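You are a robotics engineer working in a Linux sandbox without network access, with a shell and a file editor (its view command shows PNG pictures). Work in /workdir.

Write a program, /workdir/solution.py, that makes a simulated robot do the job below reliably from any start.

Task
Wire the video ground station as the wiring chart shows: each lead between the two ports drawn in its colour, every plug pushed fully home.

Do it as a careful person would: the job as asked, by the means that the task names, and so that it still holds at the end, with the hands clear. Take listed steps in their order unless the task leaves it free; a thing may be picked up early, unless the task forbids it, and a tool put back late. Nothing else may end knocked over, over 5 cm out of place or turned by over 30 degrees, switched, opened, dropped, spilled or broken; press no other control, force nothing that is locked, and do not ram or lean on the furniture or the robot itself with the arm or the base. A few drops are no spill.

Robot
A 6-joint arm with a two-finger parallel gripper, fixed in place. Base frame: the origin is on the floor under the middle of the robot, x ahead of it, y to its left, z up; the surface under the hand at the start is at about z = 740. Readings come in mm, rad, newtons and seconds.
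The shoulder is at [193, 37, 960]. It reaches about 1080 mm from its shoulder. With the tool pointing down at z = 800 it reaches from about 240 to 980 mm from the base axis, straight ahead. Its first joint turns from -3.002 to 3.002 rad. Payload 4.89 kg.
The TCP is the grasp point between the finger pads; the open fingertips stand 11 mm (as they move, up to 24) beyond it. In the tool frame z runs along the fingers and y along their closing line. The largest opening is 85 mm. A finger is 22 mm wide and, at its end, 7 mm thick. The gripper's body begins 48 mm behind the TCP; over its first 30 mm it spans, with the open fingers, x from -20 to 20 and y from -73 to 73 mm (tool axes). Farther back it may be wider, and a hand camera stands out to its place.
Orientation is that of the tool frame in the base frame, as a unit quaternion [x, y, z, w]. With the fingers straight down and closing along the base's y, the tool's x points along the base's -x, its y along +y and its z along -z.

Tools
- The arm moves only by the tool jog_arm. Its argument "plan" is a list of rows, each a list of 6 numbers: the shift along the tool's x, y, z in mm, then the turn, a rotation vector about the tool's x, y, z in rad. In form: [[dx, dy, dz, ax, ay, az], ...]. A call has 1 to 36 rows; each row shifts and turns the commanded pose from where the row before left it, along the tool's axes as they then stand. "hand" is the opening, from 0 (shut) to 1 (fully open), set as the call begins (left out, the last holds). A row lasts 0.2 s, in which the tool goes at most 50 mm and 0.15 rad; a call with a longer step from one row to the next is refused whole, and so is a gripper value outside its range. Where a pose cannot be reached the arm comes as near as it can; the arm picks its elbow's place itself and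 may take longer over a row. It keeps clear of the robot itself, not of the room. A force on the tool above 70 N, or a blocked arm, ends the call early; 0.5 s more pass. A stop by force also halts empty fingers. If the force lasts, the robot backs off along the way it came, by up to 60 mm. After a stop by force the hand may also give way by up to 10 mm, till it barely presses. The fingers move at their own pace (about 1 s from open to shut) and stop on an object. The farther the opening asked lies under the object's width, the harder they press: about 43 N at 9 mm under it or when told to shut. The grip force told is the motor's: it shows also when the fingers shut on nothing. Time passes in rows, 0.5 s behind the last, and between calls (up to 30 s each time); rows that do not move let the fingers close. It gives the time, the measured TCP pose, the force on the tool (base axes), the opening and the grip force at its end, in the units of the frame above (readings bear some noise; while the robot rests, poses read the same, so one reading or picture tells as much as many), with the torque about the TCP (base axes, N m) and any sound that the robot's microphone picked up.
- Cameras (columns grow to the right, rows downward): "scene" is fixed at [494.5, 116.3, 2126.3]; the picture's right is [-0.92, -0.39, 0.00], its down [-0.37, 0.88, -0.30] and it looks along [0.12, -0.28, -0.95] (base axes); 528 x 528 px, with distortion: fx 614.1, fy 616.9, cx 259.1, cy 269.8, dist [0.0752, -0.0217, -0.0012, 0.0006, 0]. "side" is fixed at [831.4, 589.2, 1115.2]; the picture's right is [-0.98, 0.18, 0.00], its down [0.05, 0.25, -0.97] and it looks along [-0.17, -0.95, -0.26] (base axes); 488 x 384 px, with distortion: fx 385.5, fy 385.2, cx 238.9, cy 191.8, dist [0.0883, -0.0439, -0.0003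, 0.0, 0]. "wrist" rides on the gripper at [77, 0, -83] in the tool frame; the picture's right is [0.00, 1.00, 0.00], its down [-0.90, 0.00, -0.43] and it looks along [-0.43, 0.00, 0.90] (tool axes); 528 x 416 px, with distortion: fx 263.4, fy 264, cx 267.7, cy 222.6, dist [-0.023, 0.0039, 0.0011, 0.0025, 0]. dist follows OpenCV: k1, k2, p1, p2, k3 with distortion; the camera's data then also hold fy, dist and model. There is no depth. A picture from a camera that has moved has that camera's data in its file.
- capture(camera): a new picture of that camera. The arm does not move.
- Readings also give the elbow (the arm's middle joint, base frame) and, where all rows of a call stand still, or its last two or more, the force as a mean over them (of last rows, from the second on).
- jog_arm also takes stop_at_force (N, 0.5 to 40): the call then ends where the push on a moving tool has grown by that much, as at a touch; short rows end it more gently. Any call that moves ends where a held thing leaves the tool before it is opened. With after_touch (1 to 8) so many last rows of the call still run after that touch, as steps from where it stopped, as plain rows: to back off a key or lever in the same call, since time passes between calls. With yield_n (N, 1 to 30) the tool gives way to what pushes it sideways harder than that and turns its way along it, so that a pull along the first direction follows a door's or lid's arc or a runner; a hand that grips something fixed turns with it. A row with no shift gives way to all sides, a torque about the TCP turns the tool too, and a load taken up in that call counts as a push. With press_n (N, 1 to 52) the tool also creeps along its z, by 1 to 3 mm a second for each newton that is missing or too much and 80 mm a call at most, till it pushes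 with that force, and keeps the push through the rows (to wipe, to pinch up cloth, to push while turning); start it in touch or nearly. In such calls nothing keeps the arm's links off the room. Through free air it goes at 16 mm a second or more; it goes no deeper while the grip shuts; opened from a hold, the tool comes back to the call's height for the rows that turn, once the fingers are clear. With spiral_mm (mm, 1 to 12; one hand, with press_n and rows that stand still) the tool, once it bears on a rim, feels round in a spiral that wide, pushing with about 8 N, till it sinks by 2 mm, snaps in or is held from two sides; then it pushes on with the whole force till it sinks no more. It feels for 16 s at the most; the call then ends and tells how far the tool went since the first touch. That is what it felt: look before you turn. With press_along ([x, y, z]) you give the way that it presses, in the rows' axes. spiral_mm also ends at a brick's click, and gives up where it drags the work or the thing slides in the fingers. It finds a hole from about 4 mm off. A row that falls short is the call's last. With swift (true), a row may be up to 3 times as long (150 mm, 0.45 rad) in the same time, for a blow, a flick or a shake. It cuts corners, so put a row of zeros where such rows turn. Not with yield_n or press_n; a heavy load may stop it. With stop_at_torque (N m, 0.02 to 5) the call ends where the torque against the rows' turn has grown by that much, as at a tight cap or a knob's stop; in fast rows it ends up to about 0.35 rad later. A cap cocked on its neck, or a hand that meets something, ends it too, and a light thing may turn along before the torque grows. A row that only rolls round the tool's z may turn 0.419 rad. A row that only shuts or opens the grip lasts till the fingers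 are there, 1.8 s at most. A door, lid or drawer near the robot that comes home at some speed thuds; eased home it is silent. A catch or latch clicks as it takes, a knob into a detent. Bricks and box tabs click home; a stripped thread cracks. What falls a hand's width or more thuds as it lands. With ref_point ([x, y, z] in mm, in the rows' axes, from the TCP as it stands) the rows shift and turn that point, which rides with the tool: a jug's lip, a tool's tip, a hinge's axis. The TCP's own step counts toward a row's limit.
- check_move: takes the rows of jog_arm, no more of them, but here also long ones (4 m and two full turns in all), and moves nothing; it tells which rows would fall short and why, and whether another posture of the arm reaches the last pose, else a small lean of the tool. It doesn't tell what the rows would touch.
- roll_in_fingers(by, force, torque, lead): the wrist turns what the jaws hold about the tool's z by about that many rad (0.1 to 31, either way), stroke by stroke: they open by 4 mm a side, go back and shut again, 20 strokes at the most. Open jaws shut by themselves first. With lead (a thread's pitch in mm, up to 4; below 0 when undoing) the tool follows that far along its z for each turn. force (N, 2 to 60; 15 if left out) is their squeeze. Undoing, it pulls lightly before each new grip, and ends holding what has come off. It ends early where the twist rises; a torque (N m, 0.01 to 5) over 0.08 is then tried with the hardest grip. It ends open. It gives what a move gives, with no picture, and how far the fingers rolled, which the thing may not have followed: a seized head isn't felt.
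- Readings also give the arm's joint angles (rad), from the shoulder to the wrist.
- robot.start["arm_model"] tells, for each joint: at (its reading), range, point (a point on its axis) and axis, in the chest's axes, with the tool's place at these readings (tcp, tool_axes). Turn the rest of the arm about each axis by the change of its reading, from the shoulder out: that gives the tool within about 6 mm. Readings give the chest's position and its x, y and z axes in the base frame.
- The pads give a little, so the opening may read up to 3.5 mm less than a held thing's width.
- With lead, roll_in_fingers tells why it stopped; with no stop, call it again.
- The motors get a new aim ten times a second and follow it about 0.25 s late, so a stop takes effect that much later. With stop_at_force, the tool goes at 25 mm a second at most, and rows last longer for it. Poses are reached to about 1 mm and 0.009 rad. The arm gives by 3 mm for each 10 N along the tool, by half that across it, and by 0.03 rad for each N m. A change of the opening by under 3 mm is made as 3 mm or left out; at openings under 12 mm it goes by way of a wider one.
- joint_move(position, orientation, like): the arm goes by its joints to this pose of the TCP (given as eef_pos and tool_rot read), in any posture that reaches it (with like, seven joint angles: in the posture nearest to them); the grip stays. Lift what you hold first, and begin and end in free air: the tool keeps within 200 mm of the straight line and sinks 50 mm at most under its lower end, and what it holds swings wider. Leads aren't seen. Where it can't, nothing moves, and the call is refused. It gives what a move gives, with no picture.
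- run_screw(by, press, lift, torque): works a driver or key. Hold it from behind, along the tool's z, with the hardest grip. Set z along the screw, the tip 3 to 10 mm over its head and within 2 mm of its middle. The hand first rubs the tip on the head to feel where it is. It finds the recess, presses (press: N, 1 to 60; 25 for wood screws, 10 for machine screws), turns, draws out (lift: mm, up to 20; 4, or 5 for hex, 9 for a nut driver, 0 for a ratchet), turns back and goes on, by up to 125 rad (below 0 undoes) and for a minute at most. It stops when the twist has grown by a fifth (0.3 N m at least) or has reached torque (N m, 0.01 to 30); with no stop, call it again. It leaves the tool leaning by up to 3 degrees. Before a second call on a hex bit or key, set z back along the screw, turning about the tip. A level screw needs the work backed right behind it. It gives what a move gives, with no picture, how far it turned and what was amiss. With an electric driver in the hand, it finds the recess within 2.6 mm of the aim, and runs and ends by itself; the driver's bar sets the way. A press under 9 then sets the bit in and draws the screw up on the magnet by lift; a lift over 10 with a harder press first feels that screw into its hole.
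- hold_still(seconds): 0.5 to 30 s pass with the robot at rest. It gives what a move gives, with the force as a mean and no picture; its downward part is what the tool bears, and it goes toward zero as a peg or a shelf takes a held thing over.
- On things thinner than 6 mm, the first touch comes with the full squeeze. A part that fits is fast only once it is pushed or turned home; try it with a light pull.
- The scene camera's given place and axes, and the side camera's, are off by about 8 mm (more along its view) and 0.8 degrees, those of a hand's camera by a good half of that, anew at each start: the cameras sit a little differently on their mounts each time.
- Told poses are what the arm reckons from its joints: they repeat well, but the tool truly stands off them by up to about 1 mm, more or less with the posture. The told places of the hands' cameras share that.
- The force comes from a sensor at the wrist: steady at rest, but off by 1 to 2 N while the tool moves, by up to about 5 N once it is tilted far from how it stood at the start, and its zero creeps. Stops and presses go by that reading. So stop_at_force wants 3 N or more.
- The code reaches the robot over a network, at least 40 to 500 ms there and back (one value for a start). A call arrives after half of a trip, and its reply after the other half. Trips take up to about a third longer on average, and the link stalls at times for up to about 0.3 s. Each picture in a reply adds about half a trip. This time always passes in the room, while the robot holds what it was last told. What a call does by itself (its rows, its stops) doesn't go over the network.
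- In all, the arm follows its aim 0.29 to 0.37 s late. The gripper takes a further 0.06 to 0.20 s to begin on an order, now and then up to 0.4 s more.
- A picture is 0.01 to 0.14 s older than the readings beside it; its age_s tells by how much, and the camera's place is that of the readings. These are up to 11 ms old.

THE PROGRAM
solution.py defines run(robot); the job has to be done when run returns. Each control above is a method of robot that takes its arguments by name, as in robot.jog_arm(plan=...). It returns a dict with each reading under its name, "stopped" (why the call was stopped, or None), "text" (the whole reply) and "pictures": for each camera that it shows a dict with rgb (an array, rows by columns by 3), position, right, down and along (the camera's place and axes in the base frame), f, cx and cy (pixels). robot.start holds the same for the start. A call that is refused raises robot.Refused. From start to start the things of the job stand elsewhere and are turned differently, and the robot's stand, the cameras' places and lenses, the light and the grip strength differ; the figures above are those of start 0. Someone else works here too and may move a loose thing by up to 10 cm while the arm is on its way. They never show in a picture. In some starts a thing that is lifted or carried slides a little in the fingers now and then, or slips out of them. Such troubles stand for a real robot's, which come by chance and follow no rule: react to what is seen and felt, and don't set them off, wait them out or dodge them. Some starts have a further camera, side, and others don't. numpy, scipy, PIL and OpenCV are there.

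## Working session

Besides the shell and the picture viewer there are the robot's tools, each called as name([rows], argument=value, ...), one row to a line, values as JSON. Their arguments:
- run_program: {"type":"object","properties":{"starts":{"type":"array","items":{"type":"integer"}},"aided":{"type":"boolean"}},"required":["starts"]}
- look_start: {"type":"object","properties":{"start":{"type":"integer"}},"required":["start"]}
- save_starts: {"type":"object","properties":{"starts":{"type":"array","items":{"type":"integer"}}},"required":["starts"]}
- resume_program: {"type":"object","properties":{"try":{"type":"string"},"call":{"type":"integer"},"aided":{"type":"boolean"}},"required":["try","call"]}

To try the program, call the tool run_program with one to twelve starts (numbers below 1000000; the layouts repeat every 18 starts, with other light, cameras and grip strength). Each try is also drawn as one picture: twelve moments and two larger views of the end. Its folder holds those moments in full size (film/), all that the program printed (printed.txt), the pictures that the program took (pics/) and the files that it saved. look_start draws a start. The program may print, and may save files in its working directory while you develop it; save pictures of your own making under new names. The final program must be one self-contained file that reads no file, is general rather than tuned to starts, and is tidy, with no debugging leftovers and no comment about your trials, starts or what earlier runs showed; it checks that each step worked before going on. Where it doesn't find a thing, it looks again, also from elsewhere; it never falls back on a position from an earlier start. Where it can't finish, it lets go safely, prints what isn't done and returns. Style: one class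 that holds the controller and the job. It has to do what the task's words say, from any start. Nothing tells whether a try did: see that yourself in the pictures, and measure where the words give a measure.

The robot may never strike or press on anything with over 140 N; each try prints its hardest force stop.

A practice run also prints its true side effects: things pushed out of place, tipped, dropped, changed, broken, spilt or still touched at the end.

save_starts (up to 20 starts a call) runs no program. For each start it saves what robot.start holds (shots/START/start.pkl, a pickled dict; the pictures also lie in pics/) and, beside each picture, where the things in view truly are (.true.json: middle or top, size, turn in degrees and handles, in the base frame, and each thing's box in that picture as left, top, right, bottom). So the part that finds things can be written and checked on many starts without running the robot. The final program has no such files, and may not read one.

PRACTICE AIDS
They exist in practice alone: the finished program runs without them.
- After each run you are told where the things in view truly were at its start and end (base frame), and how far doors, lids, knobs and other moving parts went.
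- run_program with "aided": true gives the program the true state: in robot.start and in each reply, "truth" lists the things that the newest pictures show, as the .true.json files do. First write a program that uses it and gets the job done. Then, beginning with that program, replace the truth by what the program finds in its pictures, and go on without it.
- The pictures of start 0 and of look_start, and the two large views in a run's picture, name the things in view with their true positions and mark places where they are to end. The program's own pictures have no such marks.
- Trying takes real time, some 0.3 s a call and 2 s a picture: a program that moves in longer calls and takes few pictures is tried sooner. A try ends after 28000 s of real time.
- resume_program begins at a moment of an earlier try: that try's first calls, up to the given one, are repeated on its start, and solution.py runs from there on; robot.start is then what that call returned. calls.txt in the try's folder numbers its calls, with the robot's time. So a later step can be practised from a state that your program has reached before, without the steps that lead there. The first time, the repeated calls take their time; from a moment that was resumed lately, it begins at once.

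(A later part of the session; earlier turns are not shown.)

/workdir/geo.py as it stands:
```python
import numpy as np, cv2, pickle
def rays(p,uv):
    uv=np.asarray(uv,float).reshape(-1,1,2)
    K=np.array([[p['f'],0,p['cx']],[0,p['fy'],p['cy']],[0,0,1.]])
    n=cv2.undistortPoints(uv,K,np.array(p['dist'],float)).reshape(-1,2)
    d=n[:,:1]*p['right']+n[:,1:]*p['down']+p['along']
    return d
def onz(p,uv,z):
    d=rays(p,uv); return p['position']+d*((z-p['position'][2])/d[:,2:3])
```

View /workdir/v/a.png

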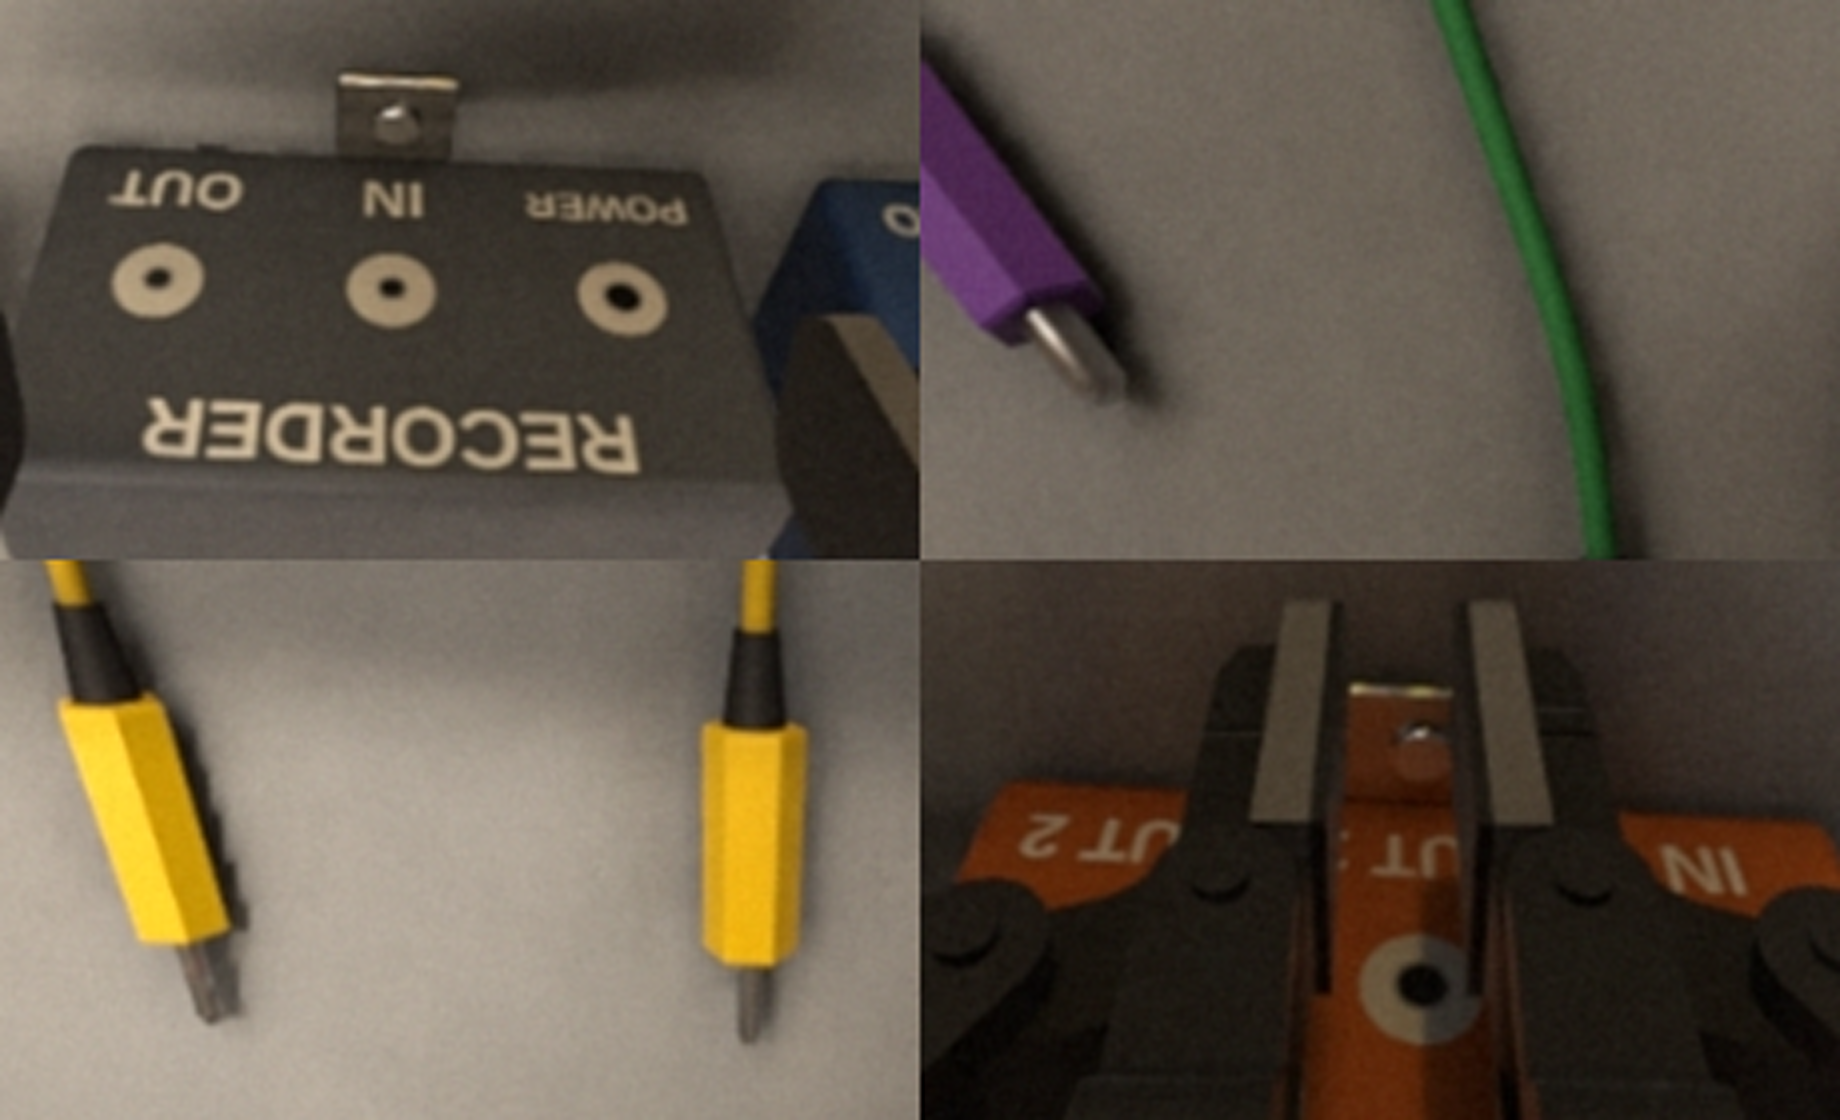

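```bash
cd /workdir; cat >> geo.py <<'E'
import json,glob
def load(f):
    p=json.load(open(f[:-4]+'.json'))
    for k in ('position','right','down','along','dist'): p[k]=np.array(p[k],float)
    p['rgb']=cv2.imread(f)[:,:,::-1].copy(); return p
def rings(p):
    g=cv2.GaussianBlur(p['rgb'].min(2).astype(np.float32),(0,0),0.6)
    g=cv2.resize(g,None,fx=3,fy=3,interpolation=cv2.INTER_CUBIC)
    k=cv2.getStructuringElement(cv2.MORPH_RECT,(45,45))
    hi=cv2.dilate(g,k); lo=cv2.morphologyEx(g,cv2.MORPH_OPEN,k)
    m=((g>(hi+lo)/2)&(hi-lo>25)).astype(np.uint8)
    cs,h=cv2.findContours(m,cv2.RETR_CCOMP,cv2.CHAIN_APPROX_NONE)
    out=[]
    for i,c in enumerate(cs):
        if h[0,i,3]>=0 or h[0,i,2]<0 or len(c)<30: continue
        e=cv2.fitEllipse(c); A=cv2.contourArea(c)
        ch=cs[h[0,i,2]]; a=cv2.contourArea(ch)
        if a<4 : continue
        M=cv2.moments(ch); hc=np.array([M['m10'],M['m01']])/M['m00']
        fill=A/(np.pi/4*e[1][0]*e[1][1])
        if abs(fill-1)>0.03 or a/A>0.27 or np.linalg.norm(hc-e[0])>0.08*min(e[1]): continue
        out.append(((np.array(e[0])+.5)/3-.5,(hc+.5)/3-.5,np.array(e[1])/3,a/A))
    return out
E
cat > t1.py <<'E'
from geo import *
from scipy.optimize import least_squares
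from scipy.spatial.transform import Rotation as Rot
ps=[load(f) for f in sorted(glob.glob('runs/002_start0/pics/*wrist.png'))]
obs=[]
for i,p in enumerate(ps):
    for c,hc,ax,r in rings(p):
        P=onz(p,c,770)[0]
        print(i,c.round(1),(hc-c).round(2),ax.round(1),round(r,2),P.round(0))
        obs.append((i,c,P))
pts=[];O=[]
for i,c,P in obs:
    d=[np.linalg.norm(P-q) for q in pts]
    if d and min(d)<22: k=int(np.argmin(d))
    else: pts.append(P);k=len(pts)-1
    O.append((i,k,c))
def proj(p,P,x):
    R=np.c_[p['right'],p['down'],p['along']]
    q=Rot.from_rotvec(x[3:6]).as_matrix().T@(R.T@(P-p['position'])-x[:3])
    K=np.array([[p['f'],0,p['cx']],[0,p['fy'],p['cy']],[0,0,1.]])
    return cv2.projectPoints(q[None],np.zeros(3),np.zeros(3),K,p['dist'])[0].ravel()
def res(x):
    P=x[6:].reshape(-1,3)
    return np.r_[np.concatenate([proj(ps[i],P[k],x)-c for i,k,c in O])/0.3,x[:3]/4,x[3:6]/0.008]
r=least_squares(res,np.r_[np.zeros(6),np.ravel(pts)],loss='soft_l1')
C=np.linalg.inv(r.jac.T@r.jac+1e-6*np.eye(len(r.x)))
print(r.x[:6],np.sqrt(np.diag(C))[:6])
P=r.x[6:].reshape(-1,3);S=np.sqrt(np.diag(C))[6:].reshape(-1,3)
for k in np.argsort(-P[:,0]): print(P[k].round(1),S[k].round(1),sum(o[1]==k for o in O))
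for (i,k,c),e in zip(O,r.fun[:-6].reshape(-1,2)*.3): print(i,k,e.round(2))
E
python3 t1.py
```

```text
0 [241.6 326.2] [ 0.31 -0.13] [5.5 9.2] 0.04 [ 610. -432.  770.]
0 [201.7 297.5] [ 0.07 -0.41] [6.4 9.3] 0.02 [ 542. -498.  770.]
0 [333.6  73.9] [0.12 0.11] [7.7 8.7] 0.21 [ 206. -307.  770.]
1 [485.5 309.7] [ 0.1  -0.49] [ 6.5 16.6] 0.16 [ 936. -110.  770.]
1 [422.9 306.6] [ 0.12 -0.47] [ 7.4 14.8] 0.15 [ 874. -170.  770.]
1 [355.6 303. ] [-0.04 -0.49] [ 8.3 13.9] 0.15 [ 810. -233.  770.]
1 [292.7 299.6] [ 0.18 -0.52] [ 9.2 13.5] 0.19 [ 751. -290.  770.]
1 [255.9 297.5] [ 0.07 -0.48] [ 9.2 13.4] 0.11 [ 717. -323.  770.]
1 [196.5 293.9] [-0.02 -0.31] [ 8.6 13.2] 0.22 [ 663. -377.  770.]
1 [127.6 289.7] [ 0.02 -0.39] [ 7.6 14.5] 0.13 [ 599. -438.  770.]
1 [ 54.7 285.1] [-0.07 -0.39] [ 7.  16.3] 0.06 [ 532. -504.  770.]
2 [482.7 233.3] [ 0.29 -0.26] [ 7.5 14.7] 0.16 [ 940. -108.  770.]
2 [421.9 230.8] [ 0.24 -0.3 ] [ 8.3 13.9] 0.14 [ 877. -169.  770.]
2 [389.4 229.5] [ 0.15 -0.29] [ 8.7 13.5] 0.14 [ 845. -201.  770.]
2 [356.4 228.1] [ 0.14 -0.3 ] [ 9.  13.2] 0.15 [ 812. -232.  770.]
2 [294.7 225.7] [ 0.09 -0.51] [10.  13.2] 0.19 [ 753. -290.  770.]
2 [258.2 224.1] [ 0.08 -0.44] [10.1 13.1] 0.11 [ 719. -324.  770.]
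2 [199.2 221.7] [ 0.05 -0.18] [ 9.3 13.1] 0.21 [ 664. -377.  770.]
2 [164.7 220.4] [ 0.02 -0.36] [ 8.9 13.4] 0.14 [ 632. -408.  770.]
2 [130.2 219. ] [ 0.06 -0.51] [ 8.7 13.8] 0.12 [ 600. -439.  770.]
2 [ 56.8 216. ] [-0.12 -0.29] [ 8.1 15. ] 0.08 [ 533. -504.  770.]
3 [486.  275.9] [ 0.22 -0.64] [13.1 26.9] 0.22 [ 681. -368.  770.]
3 [430.2 273.8] [ 0.29 -0.65] [14.6 25.3] 0.11 [ 647. -402.  770.]
3 [372.6 271.1] [ 0.58 -0.14] [15.2 23.7] 0.12 [ 612. -434.  770.]
3 [246.2 266.7] [-0.05 -0.59] [18.2 22.4] 0.09 [ 541. -504.  770.]
3 [251.9 243.6] [-0.01 -0.23] [7.7 9.7] 0.26 [ 526. -482.  770.]
4 [479.8 280.2] [ 0.39 -0.45] [13.6 26.8] 0.19 [ 766. -284.  770.]
4 [421.9 278.1] [ 0.18 -0.66] [15.  25.2] 0.1 [ 730. -320.  770.]
4 [325.1 274.4] [ 0.2 -0.5] [16.7 22.3] 0.21 [ 672. -376.  770.]
4 [267.3 272.1] [ 0.24 -0.56] [17.7 21.6] 0.11 [ 638. -408.  770.]
4 [208.9 269.7] [ 0.09 -0.64] [17.3 22.4] 0.11 [ 605. -441.  770.]
4 [ 83.4 264.3] [-0.23 -0.62] [15.1 26.1] 0.09 [ 535. -509.  770.]
4 [ 82.6 241.3] [ 0.04 -0.21] [ 6.7 11.5] 0.26 [ 523. -482.  770.]
5 [517.6 287.4] [ 0.87 -0.24] [12.4 25.2] 0.19 [ 884. -167.  770.]
5 [465.7 285.7] [ 0.36 -0.46] [13.4 25.2] 0.18 [ 851. -199.  770.]
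5 [412.  283.7] [ 0.33 -0.48] [14.8 24. ] 0.18 [ 817. -232.  770.]
5 [310.2 279.8] [ 0.13 -0.58] [17.7 22.3] 0.2 [ 755. -292.  770.]
5 [249.3 277.4] [ 0.17 -0.6 ] [18.4 22. ] 0.11 [ 720. -327.  770.]
5 [ 93.2 270.5] [-0.07 -0.61] [15.1 25.3] 0.11 [ 630. -413.  770.]
5 [ 36.  267.9] [-0.2  -0.58] [13.9 27.2] 0.11 [ 598. -445.  770.]
5 [235.9 253.8] [ 0.1  -0.09] [ 7.6 10.1] 0.26 [ 692. -314.  770.]
6 [430.8 290. ] [ 0.23 -0.45] [14.1 24.1] 0.19 [ 938. -113.  770.]
6 [328.5 286.2] [ 0.25 -0.53] [16.7 21.5] 0.18 [ 874. -175.  770.]
6 [273.4 284. ] [ 0.19 -0.4 ] [17.6 20.8] 0.18 [ 840. -207.  770.]
6 [217.8 281.7] [ 0.13 -0.48] [17.4 21.3] 0.17 [ 807. -239.  770.]
6 [115.  277.2] [-0.06 -0.5 ] [16.  24.8] 0.19 [ 746. -298.  770.]
6 [ 55.4 274.5] [-0.2  -0.54] [14.8 26.7] 0.09 [ 712. -332.  770.]
7 [266.2 288.7] [ 0.07 -0.48] [17.2 20.7] 0.18 [ 928. -119.  770.]
7 [108.1 281.9] [ 0.03 -0.54] [15.1 23.7] 0.18 [ 832. -212.  770.]
7 [ 53.9 279.5] [-0.03 -0.54] [13.9 25.3] 0.18 [ 800. -244.  770.]
8 [504.6 362.9] [ 0.77 -0.48] [17.9 40.2] 0.19 [ 937. -110.  770.]
8 [356.1 357.5] [ 0.08 -0.72] [23.2 33.8] 0.19 [ 873. -173.  770.]
8 [275.2 354.1] [ 0.17 -0.98] [26.5 30.7] 0.18 [ 839. -206.  770.]
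8 [193.4 350. ] [ 0.09 -0.92] [25.3 32.1] 0.18 [ 806. -239.  770.]
8 [ 43.2 341.5] [ 0.39 -1.1 ] [20.3 42.1] 0.19 [ 744. -299.  770.]
9 [505.6 366.3] [ 0.08 -0.96] [17.8 42.7] 0.18 [ 938. -110.  770.]
9 [274.1 357. ] [ 1.19 -1.07] [26.5 29.6] 0.21 [ 839. -207.  770.]
9 [ 42.5 344. ] [ 0.16 -0.97] [20.4 42.4] 0.19 [ 744. -299.  770.]
[ 2.03286447e+00 -2.38351199e+00  1.61229504e+00 -1.07253967e-04
 -2.62503797e-03 -9.09075371e-03] [8.55476838e-01 6.13405936e-01 3.25683504e-01 6.73006365e-04
 5.67721689e-04 4.40333066e-04]
[ 918.6 -108.   776.5] [0.7 0.7 0.5] 6
[ 862.2 -166.4  775.6] [0.8 0.7 0.7] 5
[ 830.8 -196.8  776.2] [0.6 0.7 0.6] 6
[ 800.5 -227.1  776.2] [0.6 0.7 0.6] 6
[ 744.6 -282.8  776.4] [0.6 0.7 0.5] 7
[ 712.  -315.3  776.6] [0.6 0.7 0.6] 5
[ 689.2 -306.9  772.8] [480.5 594.  645.2] 1
[ 659.7 -367.5  776.7] [0.7 0.7 0.6] 4
[ 629.3 -397.9  776.6] [0.6 0.7 0.6] 4
[ 599.1 -428.5  776.4] [0.6 0.7 0.6] 6
[ 534.3 -493.5  776.4] [0.6 0.7 0.7] 5
[ 524.3 -478.5  770.1] [0.6 0.8 0.7] 2
[ 204.5 -309.2  775.7] [ 70.1 208.5 975.5] 1
0 0 [-0.   -0.08]
0 1 [-0.03  0.03]
0 2 [-0.  0.]
1 3 [-0.18 -0.16]
1 4 [-0.36  0.06]
1 5 [-0.26 -0.01]
1 6 [ 0.08 -0.06]
1 7 [ 0.02 -0.03]
1 8 [-0.05 -0.02]
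1 0 [-0.08 -0.05]
1 1 [ 0.01 -0.05]
2 3 [ 0.29 -0.  ]
2 4 [-0.03  0.07]
2 9 [-0.1   0.09]
2 5 [-0.05  0.07]
2 6 [0.1  0.05]
2 7 [0.08 0.12]
2 8 [0.01 0.19]
2 10 [-0.07  0.09]
2 0 [0.   0.04]
2 1 [-0.09  0.17]
3 8 [-0.01  0.13]
3 10 [0.01 0.11]
3 0 [0.07 0.63]
3 1 [-0.    0.15]
3 11 [-0.    0.05]
4 6 [-0.36 -0.39]
4 7 [-0.21 -0.45]
4 8 [ 0.04 -0.28]
4 10 [-0.01 -0.35]
4 0 [-0.1 -0.4]
4 1 [ 0.05 -0.29]
4 11 [ 0.   -0.05]
5 4 [ 0.13 -0.01]
5 9 [ 0.13 -0.07]
5 5 [ 0.28 -0.05]
5 6 [0.56 0.04]
5 7 [0.56 0.06]
5 10 [0.03 0.08]
5 0 [0.1 0. ]
5 12 [-0.  0.]
6 3 [ 0.08 -0.06]
6 4 [ 0.46 -0.18]
6 9 [0.02 0.04]
6 5 [0.19 0.01]
6 6 [0.07 0.16]
6 7 [-0.19  0.17]
7 3 [ 0.   -0.04]
7 9 [0.1  0.03]
7 5 [ 0.18 -0.03]
8 3 [0.21 0.37]
8 4 [-0.16  0.08]
8 9 [-0.63 -0.02]
8 5 [-0.42  0.01]
8 6 [-0.25 -0.02]
9 3 [-0.44 -0.08]
9 9 [ 0.18 -0.02]
9 6 [0.04 0.02]
```

```bash
cd /workdir; cat > t2.py <<'E'
from geo import *
from scipy.spatial.transform import Rotation as Rot
x=np.array([2.03,-2.38,1.61,-1e-4,-2.6e-3,-9.1e-3])
def fix(p):
    R=np.c_[p['right'],p['down'],p['along']]; p=dict(p); p['position']=p['position']+R@x[:3]; R=R@Rot.from_rotvec(x[3:]).as_matrix()
    p['right'],p['down'],p['along']=R.T; return p
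def proj(p,P):
    R=np.c_[p['right'],p['down'],p['along']]
    q=(P.reshape(-1,3)-p['position'])@R
    K=np.array([[p['f'],0,p['cx']],[0,p['fy'],p['cy']],[0,0,1.]])
    return cv2.projectPoints(q,np.zeros(3),np.zeros(3),K,p['dist'])[0].reshape(P.shape[:-1]+(2,))
def rect(p,o,a,b,w,h,s):
    U,V=np.meshgrid(np.arange(-w*s,w*s)/s,np.arange(-h*s,h*s)/s)
    uv=proj(p,o+U[...,None]*a+V[...,None]*b).astype(np.float32)
    im=cv2.remap(p['rgb'],uv[...,0],uv[...,1],cv2.INTER_CUBIC)[:,:,::-1].copy()
    im=np.clip(im*1.4,0,255).astype(np.uint8)
    for k in range(-w,w,5): cv2.line(im,((k+w)*s,0),((k+w)*s,20 if k%10==0 else 10),(255,255,0))
    for k in range(-h,h,5): cv2.line(im,(0,(k+h)*s),(20 if k%10==0 else 10,(k+h)*s),(255,255,0))
    return im
L=lambda n: fix(load(f'runs/002_start0/pics/{n:03d}_wrist.png'))
ims=[]
for n,c,yaw in [(9,(538,-329),-44),(7,(538,-329),-44),(23,(729,-126),-55),(18,(729,-126),-55)]:
    a=np.array([np.cos(np.radians(yaw)),np.sin(np.radians(yaw)),0]); b=np.array([-a[1],a[0],0])
    ims.append(rect(L(n),np.array([*c,745.6]),a,b,40,15,10))
top=np.vstack([np.hstack(ims[:2]),np.hstack(ims[2:])])
u=np.array([534.3-918.6,-493.5+108,0]);u/=np.linalg.norm(u)
f=rect(L(9),np.array([629.3,-397.9,776.6]),u,np.array([0,0,-1.]),80,45,10)
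cv2.imwrite('v/a.png',np.vstack([top,f]))
E
python3 t2.py
```

```text
(no output)
```

View /workdir/v/a.png

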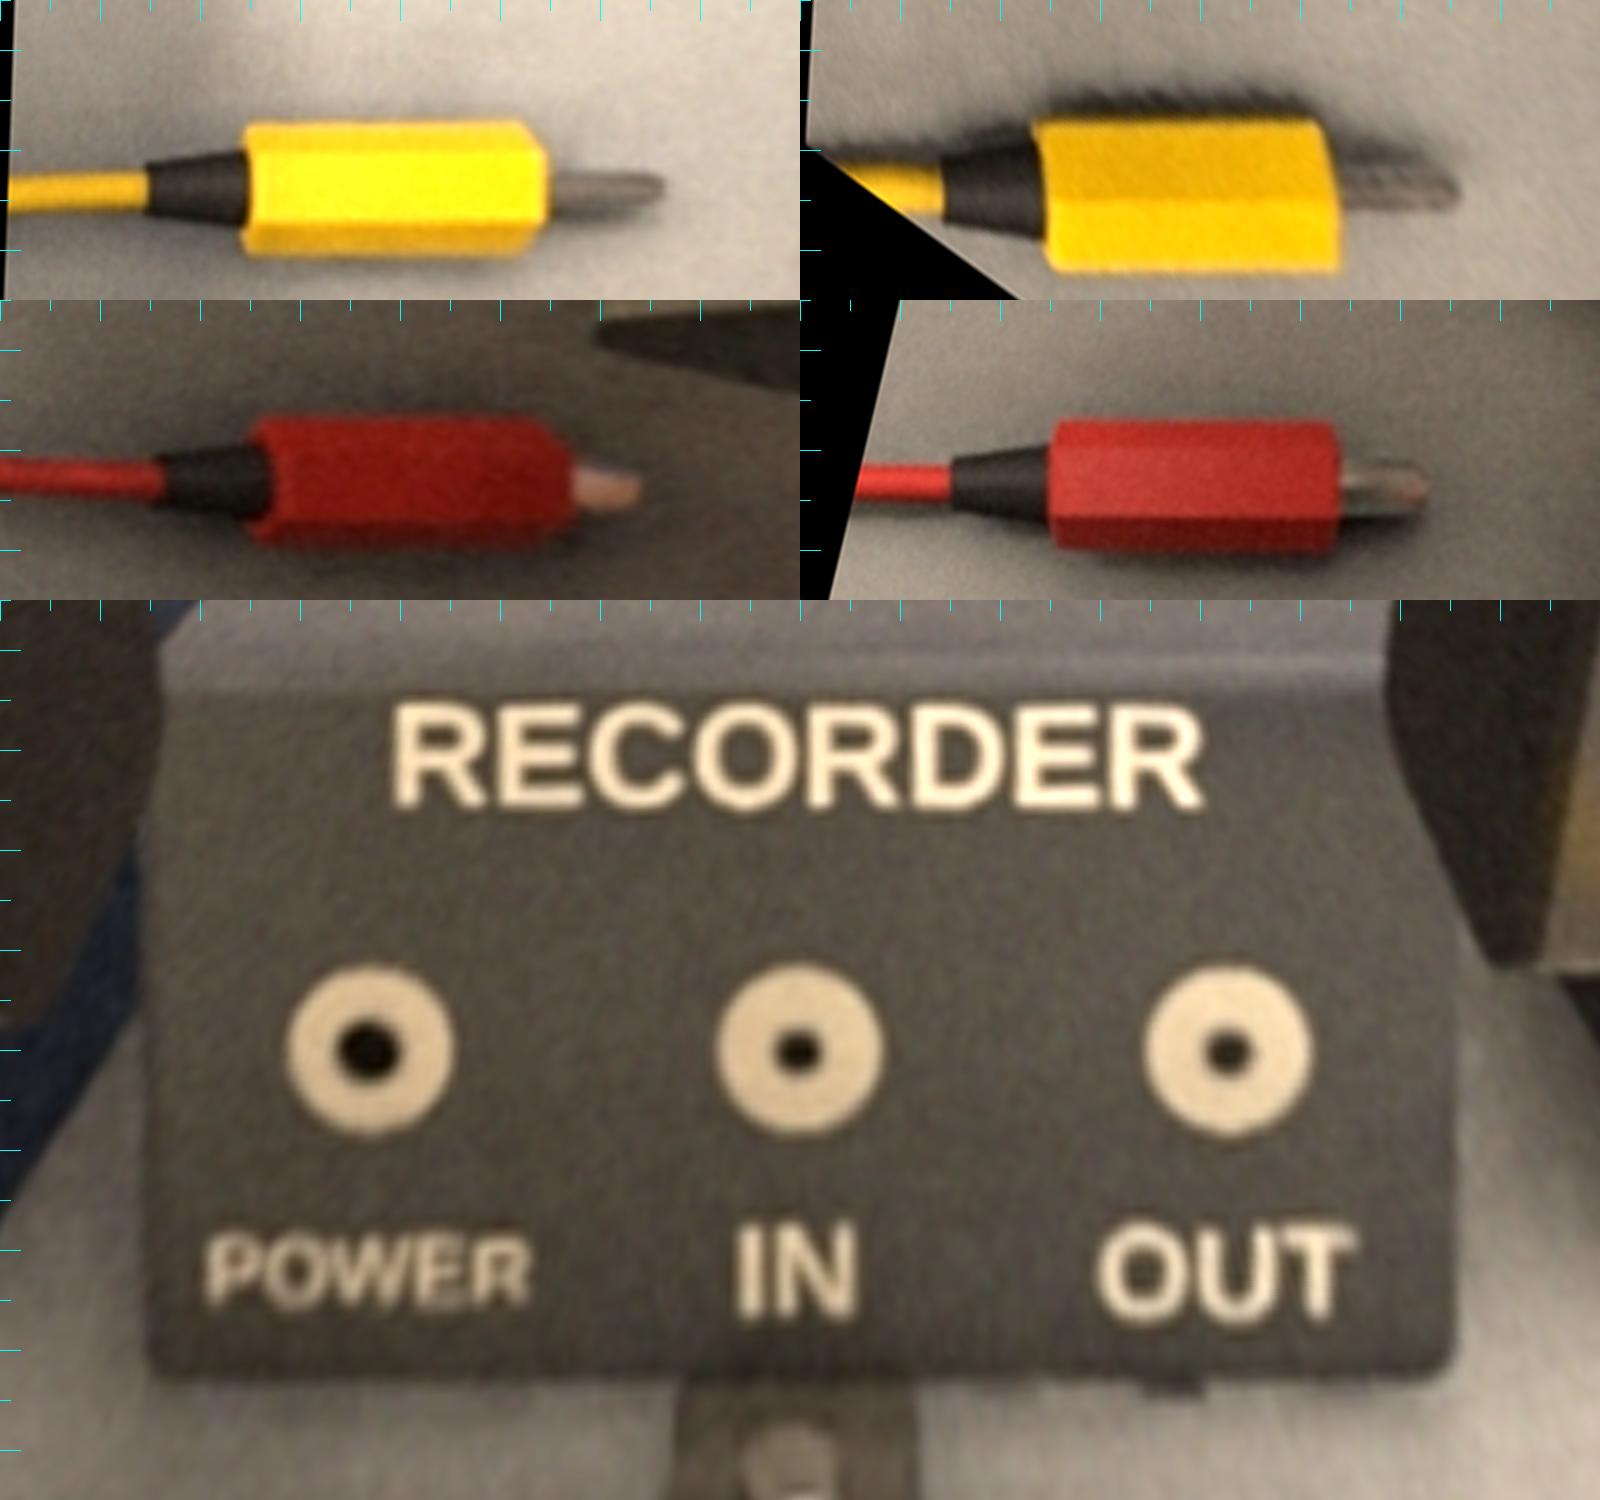

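```bash
cd /workdir; cat > dev.py <<'E'
import numpy as np, pickle, time
from scipy.spatial.transform import Rotation as Rot
def frame(yaw,tilt=0):
    n=np.array([np.cos(yaw),np.sin(yaw),0]); z=np.array([0,0,-1.])*np.cos(tilt)+n*np.sin(tilt)
    y=np.array([-n[1],n[0],0]); return np.c_[np.cross(y,z),y,z]
class Dev:
    def __init__(s,robot): s.robot=robot; s.last=robot.start; s.log=[]
    def pose(s):
        r=s.last; return np.array(r['eef_pos']),Rot.from_quat(r['tool_rot']).as_matrix()
    def show(s,tag=''):
        r=s.last; print(tag,r['clock'],r['eef_pos'],r['tool_rot'],'F',r['force'],'T',r['torque'],'w',r['width'],r['grip_force'],r['stopped'],{k:v for k,v in r.items() if k not in s.robot.start and k not in ('truth',) and not k.startswith('joints allow')})
    def jog(s,rows,tag='',**kw):
        s.last=s.robot.jog_arm(plan=[[float(v) for v in r] for r in rows],**kw); s.show(tag); return s.last
    def move(s,p,R,step=40,still=0,**kw):
        p0,R0=s.pose()
        rv=Rot.from_matrix(R0.T@R).as_rotvec()
        n=int(max(1,np.ceil(np.linalg.norm(p-p0)/step),np.ceil(np.linalg.norm(rv)/0.14)))
        rows=[];Rk=R0
        for k in range(n):
            rows.append(list(Rk.T@(p-p0)/n)+list(rv/n)); Rk=Rk@Rot.from_rotvec(rv/n).as_matrix()
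        return s.jog(rows+[[0]*6]*still,tag=f'move {np.round(p,1)}',**kw)
    def cap(s,tag=''):
        r=s.robot.capture(camera='wrist'); s.log.append((tag,s.last,r)); print('   cap',len(s.log)-1,r['pictures']['wrist']['position'],r['pictures']['wrist']['along'])
        return r
    def save(s): pickle.dump(s.log,open('log.pkl','wb'))
E
cat > exp.py <<'E'
def run(robot):
    d=Dev(robot)
    yaw=np.radians(-45); n=np.array([np.cos(yaw),np.sin(yaw),0]); u=np.array([n[1],-n[0],0])
    P=np.array([712,-315.3,776.6])
    for dy,b,z,tilt,hand in [(0,100,860,0.2,1),(-0.9,60,860,0.,1),(0.9,60,860,0.,1),(0,50,860,0.,1),(0,150,930,0.4,1),(0,130,810,0.3,1),(0,80,800,0.,1)]:
        R=frame(yaw+dy,tilt)
        q=P-n*b; q[2]=z
        d.move(q,R,hand=hand); d.cap()
        d.jog([[0]*6]*3,'still'); d.cap()
    q=P-n*170; q[2]=800
    d.move(q,frame(yaw))
    for h in (1,.6,.35,.15,0):
        d.jog([[0]*6]*3,'hand',hand=h); d.cap('hand')
    for k in range(3):
        for s in (0.3,0.3,0.3,0.3,-0.3,-0.3,-0.3,-0.3,1,1,-1,-1):
            r=[0]*6; r[k]=s
            d.jog([r],f'step {k} {s}')
    for k in range(4): d.jog([[0]*6],'zero')
    for k in range(3):
        d.jog([[0,0,4,0,0,0]]*18,'down',stop_at_force=4) if k==0 else d.jog([[0,0,0.5,0,0,0]]*18,'down',stop_at_force=4)
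        d.jog([[0]*6]*3,'zero')
        d.jog([[0,0,-4,0,0,0]]+[[0]*6]*2,'up')
    d.save()
E
cat dev.py exp.py > solution.py
```

```text
(no output)
```

run_program(starts=[0], aided=true)

```text
start 0: the program ran to its end; ended at 103 s after 88 calls; force stops 0; side effects: none; picture: runs/003_start0/film.png
truly, at the start (base frame, mm): red lead middle [706.0, -25.0, 743.0]; red plug middle [794.0, -79.0, 746.0], turned -144.0 degrees; red plug middle [729.0, -126.0, 746.0], turned -145.0 degrees; green lead middle [692.0, -89.0, 742.0]; green plug middle [789.0, -124.0, 746.0], turned -132.0 degrees; green plug middle [735.0, -183.0, 746.0], turned -132.0 degrees; purple lead middle [545.0, -205.0, 742.0]; purple plug middle [647.0, -189.0, 746.0], turned -104.0 degrees; purple plug middle [628.0, -267.0, 746.0], turned -104.0 degrees; yellow lead middle [440.0, -290.0, 742.0]; yellow plug middle [538.0, -329.0, 746.0], turned -134.0 degrees; yellow plug middle [483.0, -387.0, 746.0], turned -134.0 degrees; white lead middle [324.0, -353.0, 742.0]; white plug middle [413.0, -409.0, 746.0], turned -145.0 degrees; white plug middle [348.0, -455.0, 746.0], turned -145.0 degrees
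truly, at the end (base frame, mm): red lead middle [706.0, -25.0, 743.0]; red plug middle [794.0, -79.0, 746.0], turned -144.0 degrees; red plug middle [729.0, -126.0, 746.0], turned -145.0 degrees; green lead middle [692.0, -89.0, 742.0]; green plug middle [789.0, -124.0, 746.0], turned -132.0 degrees; green plug middle [735.0, -183.0, 746.0], turned -132.0 degrees; purple lead middle [545.0, -205.0, 742.0]; purple plug middle [647.0, -189.0, 746.0], turned -104.0 degrees; purple plug middle [628.0, -267.0, 746.0], turned -104.0 degrees; yellow lead middle [440.0, -290.0, 742.0]; yellow plug middle [538.0, -329.0, 746.0], turned -134.0 degrees; yellow plug middle [483.0, -387.0, 746.0], turned -134.0 degrees; white lead middle [324.0, -353.0, 742.0]; white plug middle [413.0, -409.0, 746.0], turned -145.0 degrees; white plug middle [348.0, -455.0, 746.0], turned -145.0 degrees
.06, 0.24, -0.13]}
zero 83.7 [592.5, -195.1, 799.8] [0.383, 0.924, 0.001, 0.0] F [0.0, 0.4, -0.3] T [-0.07, -0.01, 0.0] w 0.0 32.5 None {'mean force': [-0.02, 0.26, -0.15]}
zero 84.8 [592.4, -195.1, 799.8] [0.383, 0.924, 0.001, 0.0] F [0.1, 0.1, 0.1] T [-0.03, 0.0, 0.0] w 0.0 32.1 None {'mean force': [0.0, 0.26, -0.16]}
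down 87.8 [591.9, -195.1, 763.5] [0.384, 0.924, 0.001, -0.001] F [0.0, 0.2, 0.9] T [-0.07, -0.04, 0.0] w 0.0 31.6 stopped in row 11: the force on the tool changed by as much as was asked; the commanded pose now lies on the row's line, as far along as the tool got {'stopped in row 11': "the force on the tool changed by as much as was asked; the commanded pose now lies on the row's line, as far along as the tool got"}
zero 89.2 [591.9, -195.1, 763.5] [0.384, 0.924, 0.001, 0.0] F [-0.7, 0.2, 0.7] T [-0.02, -0.1, -0.01] w 0.0 32.7 None {'mean force': [-0.18, 0.15, 0.63]}
up 90.6 [591.9, -195.1, 767.7] [0.384, 0.924, 0.001, 0.0] F [-0.1, 0.1, -0.1] T [-0.01, -0.02, -0.01] w 0.0 32.1 None {'mean force': [-0.41, 0.22, -0.05]}
down 94.0 [591.7, -195.0, 763.6] [0.384, 0.924, 0.001, 0.0] F [-0.3, 0.1, 0.4] T [-0.04, -0.05, 0.01] w 0.0 31.8 stopped in row 13: the force on the tool changed by as much as was asked; the commanded pose now lies on the row's line, as far along as the tool got {'stopped in row 13': "the force on the tool changed by as much as was asked; the commanded pose now lies on the row's line, as far along as the tool got"}
zero 95.5 [591.7, -195.0, 763.6] [0.384, 0.924, 0.001, 0.0] F [-0.2, 0.1, 0.4] T [-0.02, -0.04, 0.01] w 0.0 31.3 None {'mean force': [-0.26, 0.2, 0.24]}
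up 96.9 [591.8, -194.9, 767.8] [0.384, 0.924, 0.001, 0.0] F [-0.1, 0.6, 0.6] T [-0.11, -0.04, -0.01] w 0.0 31.7 None {'mean force': [-0.05, 0.33, 0.1]}
down 100.2 [592.0, -195.4, 763.4] [0.384, 0.924, 0.001, 0.0] F [0.0, 0.3, 0.5] T [-0.07, -0.03, 0.0] w 0.0 32.3 stopped in row 13: the force on the tool changed by as much as was asked; the commanded pose now lies on the row's line, as far along as the tool got {'stopped in row 13': "the force on the tool changed by as much as was asked; the commanded pose now lies on the row's line, as far along as the tool got"}
zero 101.7 [592.0, -195.3, 763.4] [0.384, 0.924, 0.001, 0.0] F [-0.1, 0.1, 0.4] T [-0.03, -0.03, 0.01] w 0.0 32.0 None {'mean force': [-0.1, 0.1, 0.22]}
up 103.1 [591.9, -195.5, 767.6] [0.384, 0.924, 0.001, 0.0] F [-0.2, 0.3, -0.1] T [-0.05, -0.05, 0.0] w 0.0 32.1 None {'mean force': [-0.18, 0.41, -0.11]}
```

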